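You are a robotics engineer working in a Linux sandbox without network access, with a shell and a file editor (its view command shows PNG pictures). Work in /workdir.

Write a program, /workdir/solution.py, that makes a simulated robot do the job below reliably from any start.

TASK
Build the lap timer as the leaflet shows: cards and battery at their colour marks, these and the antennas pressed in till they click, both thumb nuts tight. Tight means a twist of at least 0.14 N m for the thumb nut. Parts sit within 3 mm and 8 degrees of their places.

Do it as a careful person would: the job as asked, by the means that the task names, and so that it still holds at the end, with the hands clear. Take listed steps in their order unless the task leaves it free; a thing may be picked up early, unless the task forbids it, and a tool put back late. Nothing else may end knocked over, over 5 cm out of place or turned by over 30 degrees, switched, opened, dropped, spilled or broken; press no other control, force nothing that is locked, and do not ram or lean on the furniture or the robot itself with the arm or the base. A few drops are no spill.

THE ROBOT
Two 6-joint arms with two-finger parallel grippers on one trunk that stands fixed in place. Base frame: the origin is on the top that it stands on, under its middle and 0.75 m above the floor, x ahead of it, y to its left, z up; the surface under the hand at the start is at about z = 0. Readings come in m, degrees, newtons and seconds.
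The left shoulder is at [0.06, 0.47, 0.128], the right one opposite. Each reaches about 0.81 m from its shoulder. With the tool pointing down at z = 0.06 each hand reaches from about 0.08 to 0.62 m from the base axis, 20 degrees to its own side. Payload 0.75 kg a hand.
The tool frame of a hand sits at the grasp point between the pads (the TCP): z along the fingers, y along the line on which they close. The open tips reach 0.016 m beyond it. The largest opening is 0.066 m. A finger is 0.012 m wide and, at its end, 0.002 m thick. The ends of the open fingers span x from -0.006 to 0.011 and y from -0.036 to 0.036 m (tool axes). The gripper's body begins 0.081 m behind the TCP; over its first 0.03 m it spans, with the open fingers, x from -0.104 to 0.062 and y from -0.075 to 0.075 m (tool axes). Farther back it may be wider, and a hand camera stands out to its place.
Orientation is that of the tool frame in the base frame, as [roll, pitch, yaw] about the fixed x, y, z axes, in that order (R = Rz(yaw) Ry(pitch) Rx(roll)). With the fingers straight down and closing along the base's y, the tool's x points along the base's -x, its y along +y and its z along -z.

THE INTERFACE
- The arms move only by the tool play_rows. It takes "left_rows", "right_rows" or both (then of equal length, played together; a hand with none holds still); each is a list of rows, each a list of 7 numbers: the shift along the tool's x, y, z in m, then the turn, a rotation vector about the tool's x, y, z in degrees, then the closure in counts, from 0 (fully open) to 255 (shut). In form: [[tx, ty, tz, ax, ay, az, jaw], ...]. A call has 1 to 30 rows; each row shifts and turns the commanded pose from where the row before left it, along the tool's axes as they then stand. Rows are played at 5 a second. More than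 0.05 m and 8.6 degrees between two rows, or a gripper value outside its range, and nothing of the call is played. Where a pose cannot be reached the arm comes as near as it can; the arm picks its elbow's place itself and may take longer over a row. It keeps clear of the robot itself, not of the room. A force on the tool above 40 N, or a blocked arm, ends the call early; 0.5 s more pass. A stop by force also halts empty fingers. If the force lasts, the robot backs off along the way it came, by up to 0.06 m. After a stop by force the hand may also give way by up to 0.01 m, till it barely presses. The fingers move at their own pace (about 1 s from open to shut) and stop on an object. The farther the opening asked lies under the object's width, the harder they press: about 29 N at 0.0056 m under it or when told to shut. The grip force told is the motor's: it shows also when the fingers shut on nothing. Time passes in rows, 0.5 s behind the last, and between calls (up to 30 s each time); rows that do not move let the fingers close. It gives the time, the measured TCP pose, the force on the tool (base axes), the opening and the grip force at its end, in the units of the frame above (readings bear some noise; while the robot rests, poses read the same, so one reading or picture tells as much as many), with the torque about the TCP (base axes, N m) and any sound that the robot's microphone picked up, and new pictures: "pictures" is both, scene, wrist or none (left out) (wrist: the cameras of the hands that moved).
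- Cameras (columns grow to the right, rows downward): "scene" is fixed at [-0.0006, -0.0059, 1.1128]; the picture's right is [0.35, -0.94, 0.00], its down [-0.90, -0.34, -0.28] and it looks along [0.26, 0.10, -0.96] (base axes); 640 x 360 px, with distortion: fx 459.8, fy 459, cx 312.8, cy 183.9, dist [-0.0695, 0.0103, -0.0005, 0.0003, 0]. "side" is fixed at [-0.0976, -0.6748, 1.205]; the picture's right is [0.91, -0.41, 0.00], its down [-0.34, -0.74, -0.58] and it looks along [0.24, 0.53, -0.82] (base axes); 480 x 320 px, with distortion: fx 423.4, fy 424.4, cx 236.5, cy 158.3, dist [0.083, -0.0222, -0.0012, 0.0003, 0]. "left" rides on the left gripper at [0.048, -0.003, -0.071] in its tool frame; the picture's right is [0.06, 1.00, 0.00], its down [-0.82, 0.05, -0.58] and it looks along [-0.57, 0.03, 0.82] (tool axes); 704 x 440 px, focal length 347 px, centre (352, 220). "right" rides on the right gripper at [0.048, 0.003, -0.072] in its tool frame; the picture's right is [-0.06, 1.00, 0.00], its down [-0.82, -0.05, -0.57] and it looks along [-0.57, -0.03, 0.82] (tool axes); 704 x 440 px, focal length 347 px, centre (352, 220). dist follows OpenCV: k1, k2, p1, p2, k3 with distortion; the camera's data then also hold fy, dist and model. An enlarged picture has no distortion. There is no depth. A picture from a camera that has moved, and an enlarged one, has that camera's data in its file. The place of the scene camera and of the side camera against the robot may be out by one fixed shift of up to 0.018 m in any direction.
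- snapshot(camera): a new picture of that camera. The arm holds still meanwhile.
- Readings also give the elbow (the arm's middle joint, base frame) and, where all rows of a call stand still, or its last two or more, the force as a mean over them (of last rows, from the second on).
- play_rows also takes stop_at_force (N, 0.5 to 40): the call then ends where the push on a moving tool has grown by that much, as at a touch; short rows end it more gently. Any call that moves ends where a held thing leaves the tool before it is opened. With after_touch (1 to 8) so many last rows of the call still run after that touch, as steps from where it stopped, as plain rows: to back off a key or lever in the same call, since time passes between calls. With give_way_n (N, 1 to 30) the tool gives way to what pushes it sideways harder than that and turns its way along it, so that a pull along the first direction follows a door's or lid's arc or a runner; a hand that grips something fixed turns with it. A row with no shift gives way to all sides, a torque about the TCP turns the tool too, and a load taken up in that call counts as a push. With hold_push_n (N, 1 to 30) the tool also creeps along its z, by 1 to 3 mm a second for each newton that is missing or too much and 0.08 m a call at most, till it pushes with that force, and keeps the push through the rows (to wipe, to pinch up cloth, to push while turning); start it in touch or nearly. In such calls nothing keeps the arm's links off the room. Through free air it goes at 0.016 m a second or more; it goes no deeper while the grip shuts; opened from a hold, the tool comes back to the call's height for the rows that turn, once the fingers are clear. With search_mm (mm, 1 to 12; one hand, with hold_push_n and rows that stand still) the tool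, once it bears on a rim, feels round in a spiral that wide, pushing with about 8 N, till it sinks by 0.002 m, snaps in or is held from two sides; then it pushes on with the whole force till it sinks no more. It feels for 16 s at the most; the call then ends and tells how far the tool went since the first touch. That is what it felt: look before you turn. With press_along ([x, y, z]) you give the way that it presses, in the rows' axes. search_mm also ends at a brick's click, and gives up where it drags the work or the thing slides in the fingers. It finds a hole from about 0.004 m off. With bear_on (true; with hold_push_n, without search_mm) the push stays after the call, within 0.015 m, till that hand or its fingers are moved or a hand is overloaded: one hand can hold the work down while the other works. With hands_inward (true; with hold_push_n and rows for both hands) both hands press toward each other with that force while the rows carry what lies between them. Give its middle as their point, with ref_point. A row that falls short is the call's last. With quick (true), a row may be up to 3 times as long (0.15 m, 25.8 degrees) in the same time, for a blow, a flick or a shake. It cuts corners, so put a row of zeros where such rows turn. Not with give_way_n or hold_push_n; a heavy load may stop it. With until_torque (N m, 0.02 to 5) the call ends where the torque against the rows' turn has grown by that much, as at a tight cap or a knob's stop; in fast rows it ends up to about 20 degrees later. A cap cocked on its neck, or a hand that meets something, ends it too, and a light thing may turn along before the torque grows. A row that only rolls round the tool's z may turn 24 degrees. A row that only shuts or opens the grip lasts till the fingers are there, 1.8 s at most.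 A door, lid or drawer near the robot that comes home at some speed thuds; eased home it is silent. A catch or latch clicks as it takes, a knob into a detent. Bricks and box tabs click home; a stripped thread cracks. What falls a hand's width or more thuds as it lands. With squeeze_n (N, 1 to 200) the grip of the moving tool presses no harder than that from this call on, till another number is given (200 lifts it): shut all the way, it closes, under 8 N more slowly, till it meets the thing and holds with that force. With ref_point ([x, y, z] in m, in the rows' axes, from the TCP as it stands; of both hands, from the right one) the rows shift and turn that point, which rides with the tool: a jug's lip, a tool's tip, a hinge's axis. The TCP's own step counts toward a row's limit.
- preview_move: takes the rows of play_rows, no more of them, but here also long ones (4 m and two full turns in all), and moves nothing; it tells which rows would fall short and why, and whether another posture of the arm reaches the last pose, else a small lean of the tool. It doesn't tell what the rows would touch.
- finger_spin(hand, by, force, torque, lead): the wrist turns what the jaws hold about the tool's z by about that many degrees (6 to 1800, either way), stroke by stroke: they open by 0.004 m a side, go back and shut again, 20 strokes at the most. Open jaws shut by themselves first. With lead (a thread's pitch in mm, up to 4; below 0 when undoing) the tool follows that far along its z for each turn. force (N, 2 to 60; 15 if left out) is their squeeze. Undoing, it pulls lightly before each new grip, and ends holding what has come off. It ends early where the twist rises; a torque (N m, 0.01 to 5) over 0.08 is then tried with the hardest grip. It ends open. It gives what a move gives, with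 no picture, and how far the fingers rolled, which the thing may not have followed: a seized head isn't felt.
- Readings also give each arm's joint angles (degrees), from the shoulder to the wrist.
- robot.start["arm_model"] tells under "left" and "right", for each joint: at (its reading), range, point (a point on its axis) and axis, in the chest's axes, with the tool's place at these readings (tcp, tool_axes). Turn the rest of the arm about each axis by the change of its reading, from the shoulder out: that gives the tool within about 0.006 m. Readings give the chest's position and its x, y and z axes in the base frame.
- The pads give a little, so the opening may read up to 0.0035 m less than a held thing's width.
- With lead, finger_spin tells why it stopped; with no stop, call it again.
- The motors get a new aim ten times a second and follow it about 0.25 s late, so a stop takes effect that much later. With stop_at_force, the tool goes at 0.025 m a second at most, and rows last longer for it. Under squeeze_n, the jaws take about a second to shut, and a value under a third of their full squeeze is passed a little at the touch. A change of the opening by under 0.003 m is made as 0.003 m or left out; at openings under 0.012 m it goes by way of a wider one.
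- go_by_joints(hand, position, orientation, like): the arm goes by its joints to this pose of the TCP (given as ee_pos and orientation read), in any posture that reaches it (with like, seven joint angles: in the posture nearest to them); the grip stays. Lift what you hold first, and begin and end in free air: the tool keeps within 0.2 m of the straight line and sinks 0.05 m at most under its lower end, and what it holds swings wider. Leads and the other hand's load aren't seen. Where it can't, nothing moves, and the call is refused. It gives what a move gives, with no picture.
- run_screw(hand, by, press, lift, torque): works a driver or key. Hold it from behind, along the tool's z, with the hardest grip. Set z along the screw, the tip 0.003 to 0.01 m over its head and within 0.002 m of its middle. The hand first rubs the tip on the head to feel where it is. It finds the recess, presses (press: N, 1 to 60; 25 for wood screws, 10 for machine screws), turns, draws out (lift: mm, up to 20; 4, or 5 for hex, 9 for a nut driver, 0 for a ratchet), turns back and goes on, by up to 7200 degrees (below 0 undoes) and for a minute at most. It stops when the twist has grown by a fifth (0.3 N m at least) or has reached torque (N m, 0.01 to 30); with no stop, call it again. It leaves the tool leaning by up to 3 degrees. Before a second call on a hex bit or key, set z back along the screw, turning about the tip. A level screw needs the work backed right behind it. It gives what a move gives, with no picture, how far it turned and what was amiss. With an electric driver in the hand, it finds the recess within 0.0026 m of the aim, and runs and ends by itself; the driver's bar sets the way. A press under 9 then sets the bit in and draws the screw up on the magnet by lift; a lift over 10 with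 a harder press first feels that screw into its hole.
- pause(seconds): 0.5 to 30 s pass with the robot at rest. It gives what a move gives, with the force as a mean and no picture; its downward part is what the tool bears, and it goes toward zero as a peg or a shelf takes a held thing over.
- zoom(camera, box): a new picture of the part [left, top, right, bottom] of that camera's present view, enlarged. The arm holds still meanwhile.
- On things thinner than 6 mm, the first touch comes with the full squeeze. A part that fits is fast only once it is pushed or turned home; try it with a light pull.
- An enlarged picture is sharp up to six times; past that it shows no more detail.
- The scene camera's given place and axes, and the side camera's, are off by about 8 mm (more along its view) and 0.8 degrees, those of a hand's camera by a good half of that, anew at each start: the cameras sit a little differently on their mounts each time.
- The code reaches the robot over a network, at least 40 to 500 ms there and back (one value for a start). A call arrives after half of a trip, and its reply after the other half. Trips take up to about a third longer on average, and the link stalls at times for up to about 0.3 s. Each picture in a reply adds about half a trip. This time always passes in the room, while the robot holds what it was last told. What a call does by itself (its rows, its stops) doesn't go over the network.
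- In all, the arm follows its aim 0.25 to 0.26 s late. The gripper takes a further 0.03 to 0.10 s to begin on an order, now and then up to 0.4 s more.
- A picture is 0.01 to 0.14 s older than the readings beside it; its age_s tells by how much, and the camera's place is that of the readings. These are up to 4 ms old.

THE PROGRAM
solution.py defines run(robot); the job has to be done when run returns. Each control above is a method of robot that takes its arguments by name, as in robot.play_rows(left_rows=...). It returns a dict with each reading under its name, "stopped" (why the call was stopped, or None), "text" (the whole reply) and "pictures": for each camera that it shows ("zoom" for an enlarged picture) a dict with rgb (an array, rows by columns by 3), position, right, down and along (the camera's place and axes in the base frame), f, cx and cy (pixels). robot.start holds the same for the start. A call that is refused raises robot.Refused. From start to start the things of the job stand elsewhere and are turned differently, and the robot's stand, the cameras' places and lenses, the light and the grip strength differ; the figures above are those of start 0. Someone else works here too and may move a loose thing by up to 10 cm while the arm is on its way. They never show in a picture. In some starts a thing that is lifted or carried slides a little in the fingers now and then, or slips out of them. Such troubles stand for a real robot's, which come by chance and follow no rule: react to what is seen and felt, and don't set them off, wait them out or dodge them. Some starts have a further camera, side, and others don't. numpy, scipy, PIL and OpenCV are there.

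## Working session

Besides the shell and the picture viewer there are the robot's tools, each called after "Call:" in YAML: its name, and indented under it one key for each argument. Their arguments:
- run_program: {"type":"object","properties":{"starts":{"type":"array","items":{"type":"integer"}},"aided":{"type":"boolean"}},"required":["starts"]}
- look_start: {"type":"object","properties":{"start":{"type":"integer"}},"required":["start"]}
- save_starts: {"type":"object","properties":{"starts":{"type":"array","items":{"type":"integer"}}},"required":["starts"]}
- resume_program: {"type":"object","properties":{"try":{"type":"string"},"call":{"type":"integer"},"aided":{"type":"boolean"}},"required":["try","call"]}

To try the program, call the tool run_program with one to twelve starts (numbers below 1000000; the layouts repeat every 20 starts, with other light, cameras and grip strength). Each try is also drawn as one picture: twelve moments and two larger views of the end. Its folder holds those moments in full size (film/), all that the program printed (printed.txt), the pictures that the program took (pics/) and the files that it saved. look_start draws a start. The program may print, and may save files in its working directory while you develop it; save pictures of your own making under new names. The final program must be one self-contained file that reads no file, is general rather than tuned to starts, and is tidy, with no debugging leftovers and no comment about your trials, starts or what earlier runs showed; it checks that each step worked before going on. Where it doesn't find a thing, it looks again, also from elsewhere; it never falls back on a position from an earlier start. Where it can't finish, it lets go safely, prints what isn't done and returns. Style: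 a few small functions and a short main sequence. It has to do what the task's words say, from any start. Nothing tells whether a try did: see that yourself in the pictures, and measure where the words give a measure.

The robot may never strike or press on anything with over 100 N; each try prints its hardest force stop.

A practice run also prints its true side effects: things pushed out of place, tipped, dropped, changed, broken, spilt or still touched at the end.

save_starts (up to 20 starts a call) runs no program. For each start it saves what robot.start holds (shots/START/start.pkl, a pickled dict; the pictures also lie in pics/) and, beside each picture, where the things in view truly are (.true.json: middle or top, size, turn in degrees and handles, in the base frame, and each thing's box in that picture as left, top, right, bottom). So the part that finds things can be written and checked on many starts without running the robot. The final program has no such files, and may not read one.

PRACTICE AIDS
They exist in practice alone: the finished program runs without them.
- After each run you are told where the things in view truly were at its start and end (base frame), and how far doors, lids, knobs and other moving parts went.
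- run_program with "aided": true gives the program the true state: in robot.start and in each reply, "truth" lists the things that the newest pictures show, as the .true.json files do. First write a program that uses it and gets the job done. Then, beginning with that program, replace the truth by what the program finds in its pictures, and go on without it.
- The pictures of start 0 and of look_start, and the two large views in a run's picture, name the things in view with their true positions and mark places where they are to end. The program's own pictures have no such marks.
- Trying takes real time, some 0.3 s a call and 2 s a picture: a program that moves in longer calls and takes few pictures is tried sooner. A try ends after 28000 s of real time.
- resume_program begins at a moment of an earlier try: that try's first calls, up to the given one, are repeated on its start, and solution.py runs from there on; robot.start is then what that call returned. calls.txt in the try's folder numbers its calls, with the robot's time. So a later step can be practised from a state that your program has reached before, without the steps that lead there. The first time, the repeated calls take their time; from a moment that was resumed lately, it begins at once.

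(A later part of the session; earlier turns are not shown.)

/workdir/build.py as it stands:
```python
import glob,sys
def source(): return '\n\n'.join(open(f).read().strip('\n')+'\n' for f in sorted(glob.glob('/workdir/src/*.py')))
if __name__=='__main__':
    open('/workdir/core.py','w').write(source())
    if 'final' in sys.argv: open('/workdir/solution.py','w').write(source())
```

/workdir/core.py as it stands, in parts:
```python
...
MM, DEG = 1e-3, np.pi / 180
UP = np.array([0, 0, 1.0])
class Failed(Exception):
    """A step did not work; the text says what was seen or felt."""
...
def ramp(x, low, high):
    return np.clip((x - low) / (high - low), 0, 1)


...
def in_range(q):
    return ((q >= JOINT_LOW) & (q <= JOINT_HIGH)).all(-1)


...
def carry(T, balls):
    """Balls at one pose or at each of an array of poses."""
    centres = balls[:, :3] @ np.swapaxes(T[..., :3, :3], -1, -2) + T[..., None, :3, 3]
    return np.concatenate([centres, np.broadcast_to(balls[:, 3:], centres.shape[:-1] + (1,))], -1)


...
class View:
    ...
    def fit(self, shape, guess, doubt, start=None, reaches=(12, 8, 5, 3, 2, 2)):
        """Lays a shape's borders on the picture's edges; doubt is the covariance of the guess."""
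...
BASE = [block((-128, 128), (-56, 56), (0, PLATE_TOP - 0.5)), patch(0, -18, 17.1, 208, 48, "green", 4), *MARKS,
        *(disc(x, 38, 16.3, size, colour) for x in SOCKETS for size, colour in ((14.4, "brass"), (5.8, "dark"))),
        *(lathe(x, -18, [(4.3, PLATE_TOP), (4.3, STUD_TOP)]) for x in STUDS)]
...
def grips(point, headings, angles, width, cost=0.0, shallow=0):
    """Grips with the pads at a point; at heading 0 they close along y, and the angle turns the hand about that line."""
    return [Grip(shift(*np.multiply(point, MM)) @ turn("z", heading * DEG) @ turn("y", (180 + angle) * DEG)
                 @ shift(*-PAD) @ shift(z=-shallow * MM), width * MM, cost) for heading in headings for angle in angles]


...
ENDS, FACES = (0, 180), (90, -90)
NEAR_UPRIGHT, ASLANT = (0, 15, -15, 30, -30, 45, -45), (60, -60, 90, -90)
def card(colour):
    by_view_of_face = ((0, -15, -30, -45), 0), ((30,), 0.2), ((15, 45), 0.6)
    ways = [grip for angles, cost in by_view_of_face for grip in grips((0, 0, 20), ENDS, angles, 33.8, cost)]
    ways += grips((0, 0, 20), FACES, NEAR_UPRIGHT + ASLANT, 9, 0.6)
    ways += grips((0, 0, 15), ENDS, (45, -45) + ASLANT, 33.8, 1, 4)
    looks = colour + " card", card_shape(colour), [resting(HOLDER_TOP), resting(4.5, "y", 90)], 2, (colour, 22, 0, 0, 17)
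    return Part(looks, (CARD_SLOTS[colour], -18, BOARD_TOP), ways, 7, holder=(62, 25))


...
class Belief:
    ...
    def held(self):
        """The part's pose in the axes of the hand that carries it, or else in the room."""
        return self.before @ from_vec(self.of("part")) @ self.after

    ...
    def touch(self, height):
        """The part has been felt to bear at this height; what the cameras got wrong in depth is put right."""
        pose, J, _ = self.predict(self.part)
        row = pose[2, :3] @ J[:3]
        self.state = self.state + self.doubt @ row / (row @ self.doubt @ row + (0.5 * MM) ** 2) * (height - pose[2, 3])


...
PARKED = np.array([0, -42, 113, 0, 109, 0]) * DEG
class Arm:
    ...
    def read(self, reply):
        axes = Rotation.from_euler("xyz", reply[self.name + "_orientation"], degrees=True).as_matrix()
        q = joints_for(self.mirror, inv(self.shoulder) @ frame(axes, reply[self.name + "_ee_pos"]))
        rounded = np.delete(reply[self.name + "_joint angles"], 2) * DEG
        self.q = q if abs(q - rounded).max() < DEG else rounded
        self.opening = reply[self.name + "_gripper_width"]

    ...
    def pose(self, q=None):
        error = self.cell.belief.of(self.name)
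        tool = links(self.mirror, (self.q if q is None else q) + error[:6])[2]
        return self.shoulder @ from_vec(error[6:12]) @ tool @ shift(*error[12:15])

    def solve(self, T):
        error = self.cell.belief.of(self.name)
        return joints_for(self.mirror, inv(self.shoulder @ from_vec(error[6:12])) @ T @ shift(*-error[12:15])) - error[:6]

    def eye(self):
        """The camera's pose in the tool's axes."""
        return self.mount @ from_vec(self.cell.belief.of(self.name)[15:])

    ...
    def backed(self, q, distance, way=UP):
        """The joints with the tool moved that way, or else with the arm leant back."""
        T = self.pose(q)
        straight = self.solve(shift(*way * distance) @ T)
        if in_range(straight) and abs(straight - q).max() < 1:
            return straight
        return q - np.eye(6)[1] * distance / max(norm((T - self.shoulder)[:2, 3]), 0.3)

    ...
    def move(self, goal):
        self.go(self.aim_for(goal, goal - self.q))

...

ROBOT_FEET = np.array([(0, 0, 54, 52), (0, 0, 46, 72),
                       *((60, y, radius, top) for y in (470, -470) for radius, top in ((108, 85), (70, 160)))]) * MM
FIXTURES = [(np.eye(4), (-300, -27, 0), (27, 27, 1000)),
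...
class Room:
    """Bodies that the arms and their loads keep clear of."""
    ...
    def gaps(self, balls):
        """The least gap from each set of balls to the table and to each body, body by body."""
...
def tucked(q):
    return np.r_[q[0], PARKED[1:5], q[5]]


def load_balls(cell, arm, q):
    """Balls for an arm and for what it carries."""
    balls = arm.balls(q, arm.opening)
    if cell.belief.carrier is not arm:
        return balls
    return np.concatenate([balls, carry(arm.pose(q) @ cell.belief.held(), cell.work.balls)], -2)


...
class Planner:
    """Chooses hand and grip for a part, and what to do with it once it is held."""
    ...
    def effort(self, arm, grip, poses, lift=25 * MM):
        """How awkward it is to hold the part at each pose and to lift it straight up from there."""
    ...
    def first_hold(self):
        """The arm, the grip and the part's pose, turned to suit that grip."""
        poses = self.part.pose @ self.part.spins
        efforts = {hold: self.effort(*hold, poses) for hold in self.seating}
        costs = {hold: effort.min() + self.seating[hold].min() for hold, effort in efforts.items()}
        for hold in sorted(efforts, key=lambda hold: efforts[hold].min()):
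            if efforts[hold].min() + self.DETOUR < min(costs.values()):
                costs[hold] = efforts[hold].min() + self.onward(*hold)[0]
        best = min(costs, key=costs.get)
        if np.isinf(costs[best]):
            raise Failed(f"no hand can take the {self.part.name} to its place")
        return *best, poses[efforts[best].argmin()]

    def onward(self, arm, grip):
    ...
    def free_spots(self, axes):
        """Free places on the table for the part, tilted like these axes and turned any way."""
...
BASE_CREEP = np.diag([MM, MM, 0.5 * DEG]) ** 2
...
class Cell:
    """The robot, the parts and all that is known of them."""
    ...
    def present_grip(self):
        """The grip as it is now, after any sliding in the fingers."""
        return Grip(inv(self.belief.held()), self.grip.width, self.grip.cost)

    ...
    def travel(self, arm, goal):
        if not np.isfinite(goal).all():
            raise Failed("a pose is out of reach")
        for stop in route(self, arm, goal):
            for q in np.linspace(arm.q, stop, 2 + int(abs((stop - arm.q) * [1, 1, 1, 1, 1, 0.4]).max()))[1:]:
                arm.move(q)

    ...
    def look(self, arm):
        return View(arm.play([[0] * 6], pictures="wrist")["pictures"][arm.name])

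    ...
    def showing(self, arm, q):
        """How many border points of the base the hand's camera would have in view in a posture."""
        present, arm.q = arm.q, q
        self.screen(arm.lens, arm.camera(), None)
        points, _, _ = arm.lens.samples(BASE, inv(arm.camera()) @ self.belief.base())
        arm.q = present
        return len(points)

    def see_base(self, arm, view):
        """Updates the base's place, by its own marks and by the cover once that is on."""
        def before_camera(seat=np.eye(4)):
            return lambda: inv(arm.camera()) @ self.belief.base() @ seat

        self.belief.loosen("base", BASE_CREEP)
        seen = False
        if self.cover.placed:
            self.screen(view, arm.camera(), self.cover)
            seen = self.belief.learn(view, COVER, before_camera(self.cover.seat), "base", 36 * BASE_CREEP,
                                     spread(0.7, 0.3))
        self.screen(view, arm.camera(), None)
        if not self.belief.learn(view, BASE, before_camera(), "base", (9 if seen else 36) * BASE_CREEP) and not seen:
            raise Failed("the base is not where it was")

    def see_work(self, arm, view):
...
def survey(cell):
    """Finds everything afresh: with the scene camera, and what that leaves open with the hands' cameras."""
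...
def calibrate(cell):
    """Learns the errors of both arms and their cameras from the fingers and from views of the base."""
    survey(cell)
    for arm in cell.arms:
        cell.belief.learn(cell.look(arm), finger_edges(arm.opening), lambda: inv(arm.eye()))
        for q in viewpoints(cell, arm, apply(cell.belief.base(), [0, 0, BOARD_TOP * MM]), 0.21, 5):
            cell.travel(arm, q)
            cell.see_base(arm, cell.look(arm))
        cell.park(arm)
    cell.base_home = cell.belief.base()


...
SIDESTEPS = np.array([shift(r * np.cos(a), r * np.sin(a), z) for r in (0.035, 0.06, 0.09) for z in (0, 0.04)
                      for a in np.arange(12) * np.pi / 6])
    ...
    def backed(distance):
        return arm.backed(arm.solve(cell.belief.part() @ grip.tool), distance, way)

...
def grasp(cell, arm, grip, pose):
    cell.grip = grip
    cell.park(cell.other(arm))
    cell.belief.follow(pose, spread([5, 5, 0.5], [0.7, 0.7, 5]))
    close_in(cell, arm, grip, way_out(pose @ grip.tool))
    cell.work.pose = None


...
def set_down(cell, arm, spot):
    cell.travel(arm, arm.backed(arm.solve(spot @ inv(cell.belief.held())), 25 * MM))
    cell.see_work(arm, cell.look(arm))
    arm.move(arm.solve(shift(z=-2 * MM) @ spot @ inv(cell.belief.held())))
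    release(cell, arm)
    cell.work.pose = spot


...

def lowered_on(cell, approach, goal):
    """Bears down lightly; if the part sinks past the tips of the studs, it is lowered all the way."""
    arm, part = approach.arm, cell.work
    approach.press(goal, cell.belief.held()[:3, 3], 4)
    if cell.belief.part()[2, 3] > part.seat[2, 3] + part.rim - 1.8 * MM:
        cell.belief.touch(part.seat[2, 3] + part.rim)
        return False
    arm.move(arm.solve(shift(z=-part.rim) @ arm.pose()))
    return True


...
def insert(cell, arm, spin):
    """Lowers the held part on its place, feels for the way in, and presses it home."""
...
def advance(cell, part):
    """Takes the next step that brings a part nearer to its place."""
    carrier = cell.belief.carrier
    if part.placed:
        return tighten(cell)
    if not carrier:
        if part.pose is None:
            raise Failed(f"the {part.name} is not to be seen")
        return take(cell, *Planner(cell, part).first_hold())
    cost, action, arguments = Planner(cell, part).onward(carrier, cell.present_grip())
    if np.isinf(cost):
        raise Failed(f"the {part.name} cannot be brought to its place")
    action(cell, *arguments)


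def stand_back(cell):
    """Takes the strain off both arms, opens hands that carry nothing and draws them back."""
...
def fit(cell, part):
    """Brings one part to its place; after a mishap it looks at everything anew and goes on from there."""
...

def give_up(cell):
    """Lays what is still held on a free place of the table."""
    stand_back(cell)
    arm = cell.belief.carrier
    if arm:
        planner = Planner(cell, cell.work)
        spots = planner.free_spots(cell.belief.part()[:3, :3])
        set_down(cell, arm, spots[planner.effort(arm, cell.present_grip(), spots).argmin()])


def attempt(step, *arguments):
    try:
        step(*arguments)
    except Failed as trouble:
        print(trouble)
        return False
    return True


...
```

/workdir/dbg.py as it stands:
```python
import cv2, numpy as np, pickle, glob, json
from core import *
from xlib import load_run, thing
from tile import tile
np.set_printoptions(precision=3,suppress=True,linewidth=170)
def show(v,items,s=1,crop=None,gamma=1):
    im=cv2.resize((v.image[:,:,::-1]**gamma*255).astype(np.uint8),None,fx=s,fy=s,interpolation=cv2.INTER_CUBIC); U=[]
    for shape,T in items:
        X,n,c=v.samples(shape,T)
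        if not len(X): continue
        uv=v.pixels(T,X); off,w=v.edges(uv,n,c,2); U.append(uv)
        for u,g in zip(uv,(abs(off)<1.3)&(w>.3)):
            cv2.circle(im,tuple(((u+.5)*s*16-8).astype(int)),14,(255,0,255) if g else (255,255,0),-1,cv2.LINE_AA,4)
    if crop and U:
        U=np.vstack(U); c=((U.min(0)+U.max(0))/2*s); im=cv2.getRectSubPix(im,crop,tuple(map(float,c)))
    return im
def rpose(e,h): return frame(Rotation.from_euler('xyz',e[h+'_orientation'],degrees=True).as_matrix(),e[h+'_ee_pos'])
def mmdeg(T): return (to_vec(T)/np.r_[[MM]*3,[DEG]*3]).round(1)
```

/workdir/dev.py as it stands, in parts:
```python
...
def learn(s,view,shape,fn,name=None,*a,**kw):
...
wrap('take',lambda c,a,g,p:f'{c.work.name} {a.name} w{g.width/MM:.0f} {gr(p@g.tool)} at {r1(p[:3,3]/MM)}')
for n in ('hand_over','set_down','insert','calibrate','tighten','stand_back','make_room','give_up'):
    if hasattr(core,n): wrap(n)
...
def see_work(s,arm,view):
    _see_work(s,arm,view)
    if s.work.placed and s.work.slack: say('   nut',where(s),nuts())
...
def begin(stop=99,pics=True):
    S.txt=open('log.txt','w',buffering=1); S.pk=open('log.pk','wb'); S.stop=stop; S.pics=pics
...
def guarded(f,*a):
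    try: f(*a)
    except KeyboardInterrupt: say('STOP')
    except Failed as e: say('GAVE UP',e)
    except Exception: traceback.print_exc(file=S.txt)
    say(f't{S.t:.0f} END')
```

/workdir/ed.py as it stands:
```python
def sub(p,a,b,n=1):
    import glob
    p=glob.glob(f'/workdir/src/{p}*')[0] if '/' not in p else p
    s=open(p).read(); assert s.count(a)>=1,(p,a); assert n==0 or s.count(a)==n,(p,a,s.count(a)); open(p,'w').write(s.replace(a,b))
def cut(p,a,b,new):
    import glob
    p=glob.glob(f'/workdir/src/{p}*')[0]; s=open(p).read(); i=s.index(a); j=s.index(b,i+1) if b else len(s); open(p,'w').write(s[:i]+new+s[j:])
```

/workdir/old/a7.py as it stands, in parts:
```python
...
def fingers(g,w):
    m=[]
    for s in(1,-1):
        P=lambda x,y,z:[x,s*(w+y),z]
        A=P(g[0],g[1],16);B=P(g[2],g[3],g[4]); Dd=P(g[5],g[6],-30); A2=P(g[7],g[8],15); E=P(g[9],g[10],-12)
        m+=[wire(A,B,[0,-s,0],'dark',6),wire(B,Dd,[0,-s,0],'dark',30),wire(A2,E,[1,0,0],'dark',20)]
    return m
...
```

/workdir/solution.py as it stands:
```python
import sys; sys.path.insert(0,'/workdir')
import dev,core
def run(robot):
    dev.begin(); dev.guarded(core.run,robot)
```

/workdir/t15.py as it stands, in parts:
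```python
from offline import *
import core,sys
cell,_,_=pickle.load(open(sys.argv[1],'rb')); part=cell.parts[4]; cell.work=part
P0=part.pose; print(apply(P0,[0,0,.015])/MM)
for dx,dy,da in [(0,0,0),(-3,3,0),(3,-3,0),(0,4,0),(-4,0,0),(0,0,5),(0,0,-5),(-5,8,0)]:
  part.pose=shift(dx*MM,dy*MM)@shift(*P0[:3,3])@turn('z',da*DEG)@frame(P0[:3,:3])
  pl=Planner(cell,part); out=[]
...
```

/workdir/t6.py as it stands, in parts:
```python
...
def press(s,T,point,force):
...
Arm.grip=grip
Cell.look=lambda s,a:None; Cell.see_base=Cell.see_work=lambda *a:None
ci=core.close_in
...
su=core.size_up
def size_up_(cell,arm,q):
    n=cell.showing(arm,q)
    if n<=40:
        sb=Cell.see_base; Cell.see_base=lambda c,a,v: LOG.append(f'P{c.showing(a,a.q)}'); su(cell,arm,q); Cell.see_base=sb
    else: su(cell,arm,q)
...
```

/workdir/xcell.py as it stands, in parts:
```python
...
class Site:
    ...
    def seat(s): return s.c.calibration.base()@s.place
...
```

```bash
cd /workdir && cat > t18.py <<'E'
import glob,numpy as np,collections
S=collections.defaultdict(list)
for d in sorted(glob.glob('runs/028*')+glob.glob('runs/03[12]*')):
    cur=[]; snap=False
    def flush():
        global cur,snap
        if cur:
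            a=np.array(cur); mv=np.linalg.norm(a[:,1:3]-a[0,1:3],axis=1)
            S[name.split()[-1] if 'card' in name else name[:7],w9,snap].append((mv.max().round(1),a[0,3],a[-1,3],int(a[-1,0]),d[-3:],n))
        cur=[]; snap=False
    for l in open(d+'/log.txt'):
        w=l.split()
        if len(w)<2: continue
        if 'TAKE' in l: flush(); name=' '.join(w[3:[i for i,x in enumerate(w) if x in('left','right')][0]]); w9=' w9 ' in l
        elif w[1]=='press' and w[2]!='4':
            if w[2]=='8' and cur and not pend: flush()
            cur.append([float(x) for x in w[2:6]]); n=w[0]
            if pend: snap=True; flush()
        pend=w[1]=='!' and w[-1]=='snap'
    flush()
for k,v in sorted(S.items()):
    v.sort(reverse=True); print(k,len(v),'F',np.percentile([x[3] for x in v],[50,90,100]),[tuple(map(str,x)) for x in v[:5]])
E
python3 t18.py | sed "s/'//g"
```

```text
(antenna, False, False) 13 F [36. 36. 36.] [(5.4, -2.1, -10.3, 36, 214, 991), (5.0, -2.4, -10.1, 36, 214, 971), (5.0, -3.8, -10.3, 36, 214, 1011), (4.5, -3.0, -9.8, 36, 214, 867), (3.9, -2.5, -9.7, 36, 214, 923)]
(antenna, False, True) 80 F [20. 24. 36.] [(3.8, 1.8, -2.6, 36, 214, 1052), (1.8, 2.7, -0.8, 28, 232, 2002), (1.7, 0.4, -1.3, 24, 232, 1930), (1.5, 1.9, -0.9, 24, 232, 1965), (1.5, 1.8, 0.5, 20, 257, 835)]
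(battery, False, False) 4 F [8. 8. 8.] [(0.0, 7.8, 7.8, 8, 219, 320), (0.0, 6.0, 6.0, 8, 219, 307), (0.0, 5.5, 5.5, 8, 219, 333), (0.0, 5.3, 5.3, 8, 219, 294)]
(battery, False, True) 26 F [16. 20. 28.] [(0.8, 5.0, -0.5, 20, 232, 1386), (0.7, 4.7, -0.9, 16, 247, 264), (0.7, 4.5, -1.7, 16, 213, 255), (0.6, 5.6, 0.2, 16, 224, 287), (0.5, 4.8, -1.1, 12, 255, 274)]
(card, False, False) 84 F [20. 20. 20.] [(0.3, 11.6, 11.0, 20, 227, 131), (0.2, 6.6, 6.5, 20, 232, 645), (0.2, 6.3, 6.2, 20, 232, 137), (0.1, 6.8, 6.8, 20, 232, 873), (0.1, 6.8, 6.7, 20, 232, 629)]
(card, False, True) 96 F [12. 16. 24.] [(4.0, 7.0, -1.0, 20, 232, 1152), (2.8, 4.4, 0.1, 24, 214, 103), (1.3, 6.0, -0.1, 16, 232, 1248), (1.1, 10.2, 3.6, 12, 255, 172), (0.9, 3.5, -0.5, 12, 209, 199)]
(card, True, False) 8 F [14. 36. 36.] [(7.6, 7.9, 0.7, 36, 232, 1297), (7.6, 7.6, -2.2, 36, 252, 220), (3.9, 8.2, -5.3, 36, 252, 244), (0.9, 6.9, 6.2, 20, 232, 1192), (0.0, 11.9, 11.9, 8, 212, 193)]
(card, True, True) 20 F [12. 12. 12.] [(3.3, 9.3, 1.9, 8, 232, 1342), (1.3, 6.5, -0.0, 12, 224, 144), (1.3, 5.9, -0.2, 12, 239, 132), (0.9, 6.1, 0.2, 12, 244, 225), (0.9, 5.8, -0.3, 12, 224, 228)]
```

```bash
cd /workdir && python3 - <<'E'
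from ed import *
sub('4','((14.4, "brass"), (5.8, "dark"))','((14.4, "brass"), (5.8, "any"))')
sub('4','''    ways += grips((0, 0, 20), FACES, NEAR_UPRIGHT + ASLANT, 9, 0.6)
''','''    ways += grips((0, 0, 20), FACES, (0, 15, 30, 45, 60, 90), 9, 0.7)
    ways += grips((0, 0, 20), FACES, (-15, -30, -45, -60, -90), 9, 1.8)
''')
sub('6','''np.array([(0, 0, 54, 52), (0, 0, 46, 72),
''','''np.array([(0, 0, 46, 72),
''')
sub('6','''        if np.isinf(costs[best]):
            raise''','''        if np.isinf(costs[best]):
            for grip in self.part.grips:
                grip.opening = max(grip.opening - 3 * MM, grip.width + 7 * MM)
            raise''')
sub('7','''"""Updates the base's place, by its own marks and by the cover once that is on."""''',
'''"""Updates the base's place, by its own marks and by the cover once that is on; tells whether it was seen."""''')
sub('7','''        if not self.belief.learn(view, BASE, before_camera(), "base", (9 if seen else 36) * BASE_CREEP) and not seen:
            raise Failed("the base is not where it was")
''','''        return self.belief.learn(view, BASE, before_camera(), "base", (9 if seen else 36) * BASE_CREEP) or seen
''')
sub('8','''            cell.see_base(arm, cell.look(arm))
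''','''            if not cell.see_base(arm, cell.look(arm)):
                raise Failed("the base is not where it was")
''')
cut('9','def size_up','def lowered_on','''def lay_down(cell, arm):
    """Puts the held part on an open place of the table: upright if that can be, else tilted as it is."""
    planner = Planner(cell, cell.work)
    for axes in (np.eye(3), cell.belief.part()[:3, :3]):
        spots = planner.free_spots(axes)
        clearance = planner.room.gaps(carry(spots, cell.work.balls))[1:].min(0)
        costs = planner.effort(arm, cell.present_grip(), spots) + 4 * ramp(clearance, 80 * MM, 0)
        if np.isfinite(costs).any():
            return set_down(cell, arm, spots[costs.argmin()])
    raise Failed(f"there is no place to put the {cell.work.name} down")


def sidesteps(cell, arm, lookout):
    """Postures close to a lookout from which the base shows, the best first."""
    q = arm.solve(SIDESTEPS @ arm.pose(lookout))
    q = q[in_range(q)]
    q = q[Room(cell, cell.work).gaps(load_balls(cell, arm, q)).min(0) > 12 * MM]
    shown = np.array([min(cell.showing(arm, p), 150) for p in q])
    steps = norm((arm.pose(q) - arm.pose(lookout))[:, :3, 3], axis=1)
    return [q[k] for k in np.argsort(-shown / (0.1 + steps)) if shown[k] >= 30]


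def size_up(cell, arm, lookout):
    """Looks at the held part and the base from a posture; if too little of the base shows there, from close by."""
    def look_from(q):
        cell.travel(arm, q)
        view = cell.look(arm)
        cell.see_work(arm, view)
        return view

    if cell.showing(arm, lookout) > 40 and cell.see_base(arm, look_from(lookout)):
        return
    others = sidesteps(cell, arm, lookout)
    if not others:
        cell.grip.cost += 10
        raise Failed("there is no view of the base")
    if not any(cell.see_base(arm, look_from(q)) for q in others[:3]):
        raise Failed("the base is not where it was")
    look_from(lookout)


def pressed_home(cell, approach, goal):
    """Presses ever harder till the part clicks; it stops if the part stays on the rim or twists in the fingers."""
    part, foot, places = cell.work, cell.belief.held()[:3, 3], []
    for force in range(8, 37, 4):
        approach.press(goal, foot, force)
        places.append(cell.belief.part()[:3, 3] - UP * part.seat[2, 3])
        height, moved = places[-1][2], places[-1] - places[0]
        if "snap" in cell.heard:
            return True
        if height < -6 * MM:
            raise Failed(f"the {part.name} sinks beside its place")
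        if norm(moved[:2]) > 3 * MM:
            break
        if force >= 20 and height > part.rim - 2.5 * MM and moved[2] > -1.5 * MM:
            cell.belief.touch(part.seat[2, 3] + part.rim)
            break
    return False


''')
sub('A','''    if np.isinf(cost):
        raise Failed(f"the {part.name} cannot be brought to its place")
''','''    if np.isinf(cost):
        lay_down(cell, carrier)
        raise Failed(f"the {part.name} has to be taken anew")
''')
cut('A','def give_up','def attempt','''def give_up(cell):
    stand_back(cell)
    if cell.belief.carrier:
        lay_down(cell, cell.belief.carrier)


''')
s=open('t6.py').read()
s=s.replace("Cell.see_base=Cell.see_work=lambda *a:None","Cell.see_base=Cell.see_work=lambda *a:True").replace("LOG.append(f'P{c.showing(a,a.q)}');","LOG.append(f'P{c.showing(a,a.q)}') or True;")
open('t6.py','w').write(s)
E
sed -i "s/for n in ('hand_over',/for n in ('lay_down','hand_over',/" dev.py; python3 build.py; python3 t15.py runs/032_start258/ck_4.pk;  (OMP_NUM_THREADS=1 python3 t6.py 4 11 12 18 5 > v/t6a.txt 2>&1 & OMP_NUM_THREADS=1 python3 t6.py 15 19 8 14 16 > v/t6b.txt 2>&1; wait; cat v/t6a.txt v/t6b.txt | cut -c1-190)
```

```text
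[ 32.31 -73.38  11.  ]
0 0 0 ['lw44t15 e3.2 g5', 'lw44t30 e4.6 g8', 'lw44t30 e5.7 g4', 'rw44t15 e2.4 g5', 'rw44t30 e2.4 g8', 'rw44t30 e3.7 g4'] ('left', 0.044, np.float64(14.0))
-3 3 0 ['lw44t15 e4.2 g1', 'lw44t30 e4.9 g4', 'lw44t30 e7.0 g1', 'rw44t15 e3.5 g1', 'rw44t30 e3.1 g4', 'rw44t30 e5.4 g1'] ('left', 0.044, np.float64(14.0))
3 -3 0 ['lw44t15 e2.9 g9', 'lw44t30 e5.1 g12', 'lw44t30 e5.5 g7', 'rw44t15 e1.9 g9', 'rw44t30 e2.3 g12', 'rw44t30 e3.0 g7'] ('left', 0.044, np.float64(14.0))
0 4 0 ['lw44t15 e3.4 g3', 'lw44t30 e4.5 g5', 'rw44t15 e2.8 g3', 'rw44t30 e2.8 g5'] ('left', 0.044, np.float64(14.0))
-4 0 0 ['lw44t15 e4.1 g2', 'lw44t30 e4.9 g6', 'lw44t30 e6.1 g4', 'rw44t15 e3.3 g2', 'rw44t30 e2.7 g6', 'rw44t30 e4.2 g4'] ('left', 0.044, np.float64(14.0))
0 0 5 ['lw44t15 e4.1 g1', 'lw44t30 e3.8 g7', 'lw44t30 e4.8 g5', 'rw44t15 e3.5 g1', 'rw44t30 e2.5 g7', 'rw44t30 e3.6 g5'] ('left', 0.044, np.float64(30.0))
0 0 -5 ['lw44t15 e3.0 g9', 'lw44t30 e6.0 g10', 'lw44t30 e7.4 g2', 'rw44t15 e1.9 g9', 'rw44t30 e2.3 g10', 'rw44t30 e4.3 g2'] ('left', 0.044, np.float64(14.0))
-5 8 0 [] no hand can take the battery to its place
4 54s 379 55 re:Rw34t45cq109 ye:Lw9t45q63 bl:Rw34t30q77 or:Lw9t30q62 ba:Lw44t0Rw22t39q107 co:Lw58t15>t15g18Rw58t0P99>t0g16 th:Rw20t0>t1g3Tr320 th:Rw20t0>t1g4Tr320 an:Rw18t0q92 an:Rw18t0q102 
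11 48s 381 55 re:Lw34t30q52 ye:Lw9t15q65 bl:Lw9t15q60 or:Lw9t15q53 ba:Lw44t0Rw22t39cq60 co:Lw58t30cNOVIEW>t30g18Rw58t0P129>t0g16 th:Rw20t0P141P144>t2g13Tr320 th:Rw20t15P141P143>t16g3Tr320 an
12 44s 368 55 re:Rw34t45P187q124 ye:Lw9t30P360q63 bl:Rw34t30cP156q124 or:Lw9t45P272q86 ba:Rw44t45cP188q127 co:Lw58t0>t0g19Rw58t0P127>t0g16 th:Rw20t0P79P83>t0g4Tr320 th:Rw20t30P96P96>t29g-0Tr
18 33s 367 55 re:Lw34t0P146q68 ye:Lw34t0P153q55 bl:Lw34t15cP214q60 or:Lw34t30P285q69 ba:Lw44t15Rw22t70P154q101 co:Lw58t15P117>t15g16 th:Rw20t15P138P140>t15g3Tl320 th:Rw20t0P141P144>t1g4Tr320
5 29s 354 55 re:Lw34t15cP127q61 ye:Lw34t0P351q58 bl:Lw34t0P210q65 or:Lw34t0P171q70 ba:Lw44t15cRw22t70P147q83 co:Lw58t0P144>t0g16 th:Rw20t0P144P144>t1g5Tr320 th:Rw20t0P144P143>t1g4Tr230 an:Rw
15 40s 369 55 re:Lw34t15cq58 ye:Lw34t30q63 bl:Lw34t30q57 or:Lw9t30q63 ba:Lw44t0Rw22t39cq81 co:Lw58t30cNOVIEW>t30g13Rw58t0P148>t0g16 th:Rw20t0P120P140>t1g7Tr320 th:Rw20t0P96P96>t0g2Tr320 an:R
19 51s 377 55 re:Lw9t30P302q68 ye:Lw9t30P354q72 bl:Rw34t30cP159q106 or:Rw34t45P265q120 ba:Lw44t0Rw22t39P225q102 co:Lw58t15>t15g18Rw58t0P122>t0g16 th:Rw20t15P48P48>t15g2Tr320 th:Rw20t30P72P80
8 30s 343 55 re:Lw34t0P402q76 ye:Lw9t15P298q55 bl:Lw34t0P209q78 or:Lw34t0P216q78 ba:Lw44t30P129q62 co:Lw58t0P121>t0g16 th:Rw20t0P138P144>t2g11Tr200 th:Rw20t15P177P179>t15g3Tl320 an:Rw18t0P16
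14 37s 369 55 re:Rw34t45P188q107 ye:Lw34t30cP138q45 bl:Lw34t30cP166q64 or:Lw34t15cP166q55 ba:Lw44t0Rw22t39P240q103 co:Lw58t30cP89>t30g12 th:Rw20t0P48P48>t0g-3Tr320 th:Rw20t0P96P88>t1g10Tr320
16 28s 355 55 re:Lw34t30P265q69 ye:Lw34t15cP167q61 bl:Lw34t0P211q56 or:Lw34t0P172q68 ba:Lw44t0Rw22t39cP144q70 co:Lw58t15P130>t15g16 th:Rw20t0P102P109>t0g3Tr320 th:Rw20t0P98P104>t0g2Tl320 an:
```

```bash
cd /workdir && grep -n -B3 -A3 "left the\|slipped\|leaves\|no longer" runs/0[23]*/log.txt | cut -c1-200 | head -30; grep -h "J1" runs/028*/log.txt runs/03[12]*/log.txt | wc -l; grep -B4 "J1" runs/03[12]*/log.txt | grep -A0 "J1" | grep -v "start232\|start252" | cut -c10-150 | head -20
```

```text
runs/021_start0/log.txt-57- 453 nut -2.3 -4.3 -0.9 tilt 1.1 [('base', [0.344, 0.021, 0.031], -89.0), (' nut', [0.323, 0.133, 0.061], -70.0)]
runs/021_start0/log.txt-58- 454    shut 19.0
runs/021_start0/log.txt-59- 454 shut t 659.4 q6 159.9 pos 1.2 -3.5 23.5 Tz -0.05 F [-1.2, -0.2, -0.2] w 0.019 8.4
runs/021_start0/log.txt:60: 455   ! play_rows stopped in row 6 (left hand): the held thing left the tool; the commanded pose is now the measured one 
runs/021_start0/log.txt-61- 455 turned t 662.5 q6 49.2 pos -8.6 -3.7 24.1 Tz -0.04 F [2.7, -3.2, 3.1] w 0.0 19.9
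runs/021_start0/log.txt-62- 458    see part 65/73   -0.7 4.3 -0.4 -0.7 0.2 0.1 | res -0.1 -0.0 -0.3 -0.6 0.1 0.0
runs/021_start0/log.txt-63- 458 nut -3.0 -0.0 -1.1 tilt 1.2 [('base', [0.346, 0.021, 0.031], -90.0), (' nut', [0.327, 0.133, 0.061], -70.0)]
--
runs/023_start0/log.txt-39- 469    see part 75/77   -0.5 -0.3 -1.6 -0.2 0.5 0.0 | res -0.5 -0.2 -1.1 -0.1 0.4 0.0
runs/023_start0/log.txt-40- 469    nut -1.2 -4.0 0.2 tilt 0.6 [([0.344, 0.021, 0.031], -89.0), ([0.323, 0.132, 0.061], -44.0)]
runs/023_start0/log.txt-41- 470    shut 18.8
runs/023_start0/log.txt:42: 471   ! play_rows stopped in row 10 (left hand): the held thing left the tool; the commanded pose is now the measured one 
runs/023_start0/log.txt:43: 473   stroke 0.08 turned 182 of 320 pos 6.3 9.6 16.2 z 16.4 stopped in row 10 (left hand): the held thing left the tool; the comma
runs/023_start0/log.txt-44- 475    see part 18/85 BAD J0 -0.9 1.8 0.8 -0.3 -0.2 0.0 | res -0.9 1.8 0.8 -0.3 -0.2 0.0
runs/023_start0/log.txt-45- 475 FAILED the thumb nut 1 is not where it was
runs/023_start0/log.txt-46- 475 GAVE UP the thumb nut 1 is not where it was
--
runs/025_start0/log.txt-37- 532   ! finger_spin the twist at the wrist rose to the torque asked for 
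runs/025_start0/log.txt-38- 532 == spin {'by': 360, 'torque': 0.2, 'lead': 0.8} t 822.6 q6 -37.9 pos -0.5 -0.9 15.6 Tz -0.09 F [0.8, -0.6, 0.5] w 0.0661 0.1
runs/025_start0/log.txt-39- 532 ['time: 822.6', 'fingers rolled: 250.0', 'strokes: 5', 'stopped: the twist at the wrist rose to the torque asked for']
runs/025_start0/log.txt:40: 535   ! go_by_joints stopped (left hand): the held thing left the tool; the commanded pose is now the measured one 
runs/025_start0/log.txt:41: 535 FAILED stopped (left hand): the held thing left the tool; the commanded pose is now the measured one
runs/025_start0/log.txt:42: 535 GAVE UP stopped (left hand): the held thing left the tool; the commanded pose is now the measured one
runs/025_start0/log.txt-43- 535 t826 END
--
runs/031_start226/log.txt-112- 277    see cover 292/293   -0.0 -0.2 0.1 0.2 -0.1 -0.1 | res 0.0 -0.0 0.1 0.1 -0.0 -0.0
runs/031_start226/log.txt-113- 280    land 0.1 0.3 -0.2
runs/031_start226/log.txt-114- 281    shut 57.4
runs/031_start226/log.txt:115: 283   ! go_by_joints stopped (left hand): the held thing left the tool; the commanded pose is now the measured one 
runs/031_start226/log.txt:116: 283 FAILED stopped (left hand): the held thing left the tool; the commanded pose is now the measured one
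137
start224/log.txt: 616    see cover 61/64  J1 -1.3 4.3 1.1 0.0 -0.0 -2.0 | res 0.4 -0.1 1.1 0.0 -0.0 -0.0

start224/log.txt: 690    see part 60/69  J1 0.3 0.4 -0.7 0.4 -0.9 -1.2 | res 0.3 0.0 -0.5 0.4 -0.9 -1.1

start224/log.txt: 800    see part 72/110  J1 0.5 0.8 -1.0 0.8 0.3 -0.0 | res 0.3 0.3 -0.8 0.4 0.3 -0.0

start226/log.txt: 120    see part 59/65  J1 0.2 -0.2 4.0 2.0 -1.5 0.1 | res -0.0 -0.0 0.4 2.0 -0.2 0.1

start226/log.txt: 254    see base 127/178  J1 -0.1 -0.4 0.1 -0.0 -0.0 0.3 | res 0.0 -0.0 0.0 -0.0 -0.0 0.0

start226/log.txt: 631    see cover 42/44  J1 -0.0 4.7 0.4 0.0 0.0 -2.0 | res 0.1 0.0 0.3 -0.0 0.0 -0.0

start226/log.txt: 660    see part 88/95  J1 1.3 2.2 -1.5 3.7 -3.6 -0.0 | res 0.1 0.2 -0.6 1.6 -1.5 -0.0

start226/log.txt: 800    see part 91/127  J1 0.1 0.3 -1.0 0.4 0.5 0.0 | res 0.3 0.1 -0.9 0.2 0.3 0.0

start226/log.txt: 878    see part 86/130  J1 -0.5 -0.4 0.4 -0.3 0.4 0.0 | res -0.1 -0.1 0.4 -0.1 0.1 0.0

start226/log.txt: 912    see part 88/119  J1 0.6 -0.3 -1.1 -0.3 0.2 0.1 | res 0.3 -0.1 -1.1 -0.1 0.3 0.0
```

```bash
cd /workdir; cat > x34.py <<'E'
import sys,os; sys.path.insert(0,'/workdir')
import dev,core
from core import *
K=int(os.getcwd().split('start')[1])
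DROPS={'red card':(20,0),'yellow card':(40,15),'orange card':(50,45),'battery':(45,0),'cover':(30,0),'thumb nut 1':(55,0),'antenna 1':(20,0),'antenna 2':(30,12),'antenna 3':(45,40)}
_take=core.take
def take(cell,arm,grip,pose):
    if cell.work.name not in DROPS: return _take(cell,arm,grip,pose)
    h,s=DROPS.pop(cell.work.name); grasp(cell,arm,grip,pose); a=np.random.default_rng(K+h).uniform(0,6.28)
    arm.move(arm.backed(arm.q,h*MM))
    if s: arm.move(arm.backed(arm.q,s*MM,np.array([np.cos(a),np.sin(a),0])))
    arm.grip(grip.opening); arm.grip(0); raise Failed('INJECTED DROP')
core.take=take
def main(robot):
    cell=Cell(robot)
    for arm in cell.arms: arm.move(tucked(arm.q)); arm.move(PARKED)
    core.calibrate(cell); core.survey(cell)
    for k in ([0,1,2,3,4] if K%2==0 else [5,6,8,9,10,11]):
        cell.parts[k].slack=cell.parts[k].slack; part=cell.parts[k]
        if k==6: core.tighten=lambda c:setattr(c.work,'slack',False)
        try: core.fit(cell,part)
        except Failed: attempt(core.give_up,cell); attempt(core.survey,cell)
    for arm in cell.arms: attempt(cell.park,arm)
def run(robot):
    dev.begin(); dev.guarded(main,robot)
E
cp x34.py solution.py
```

```text
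(no output)
```

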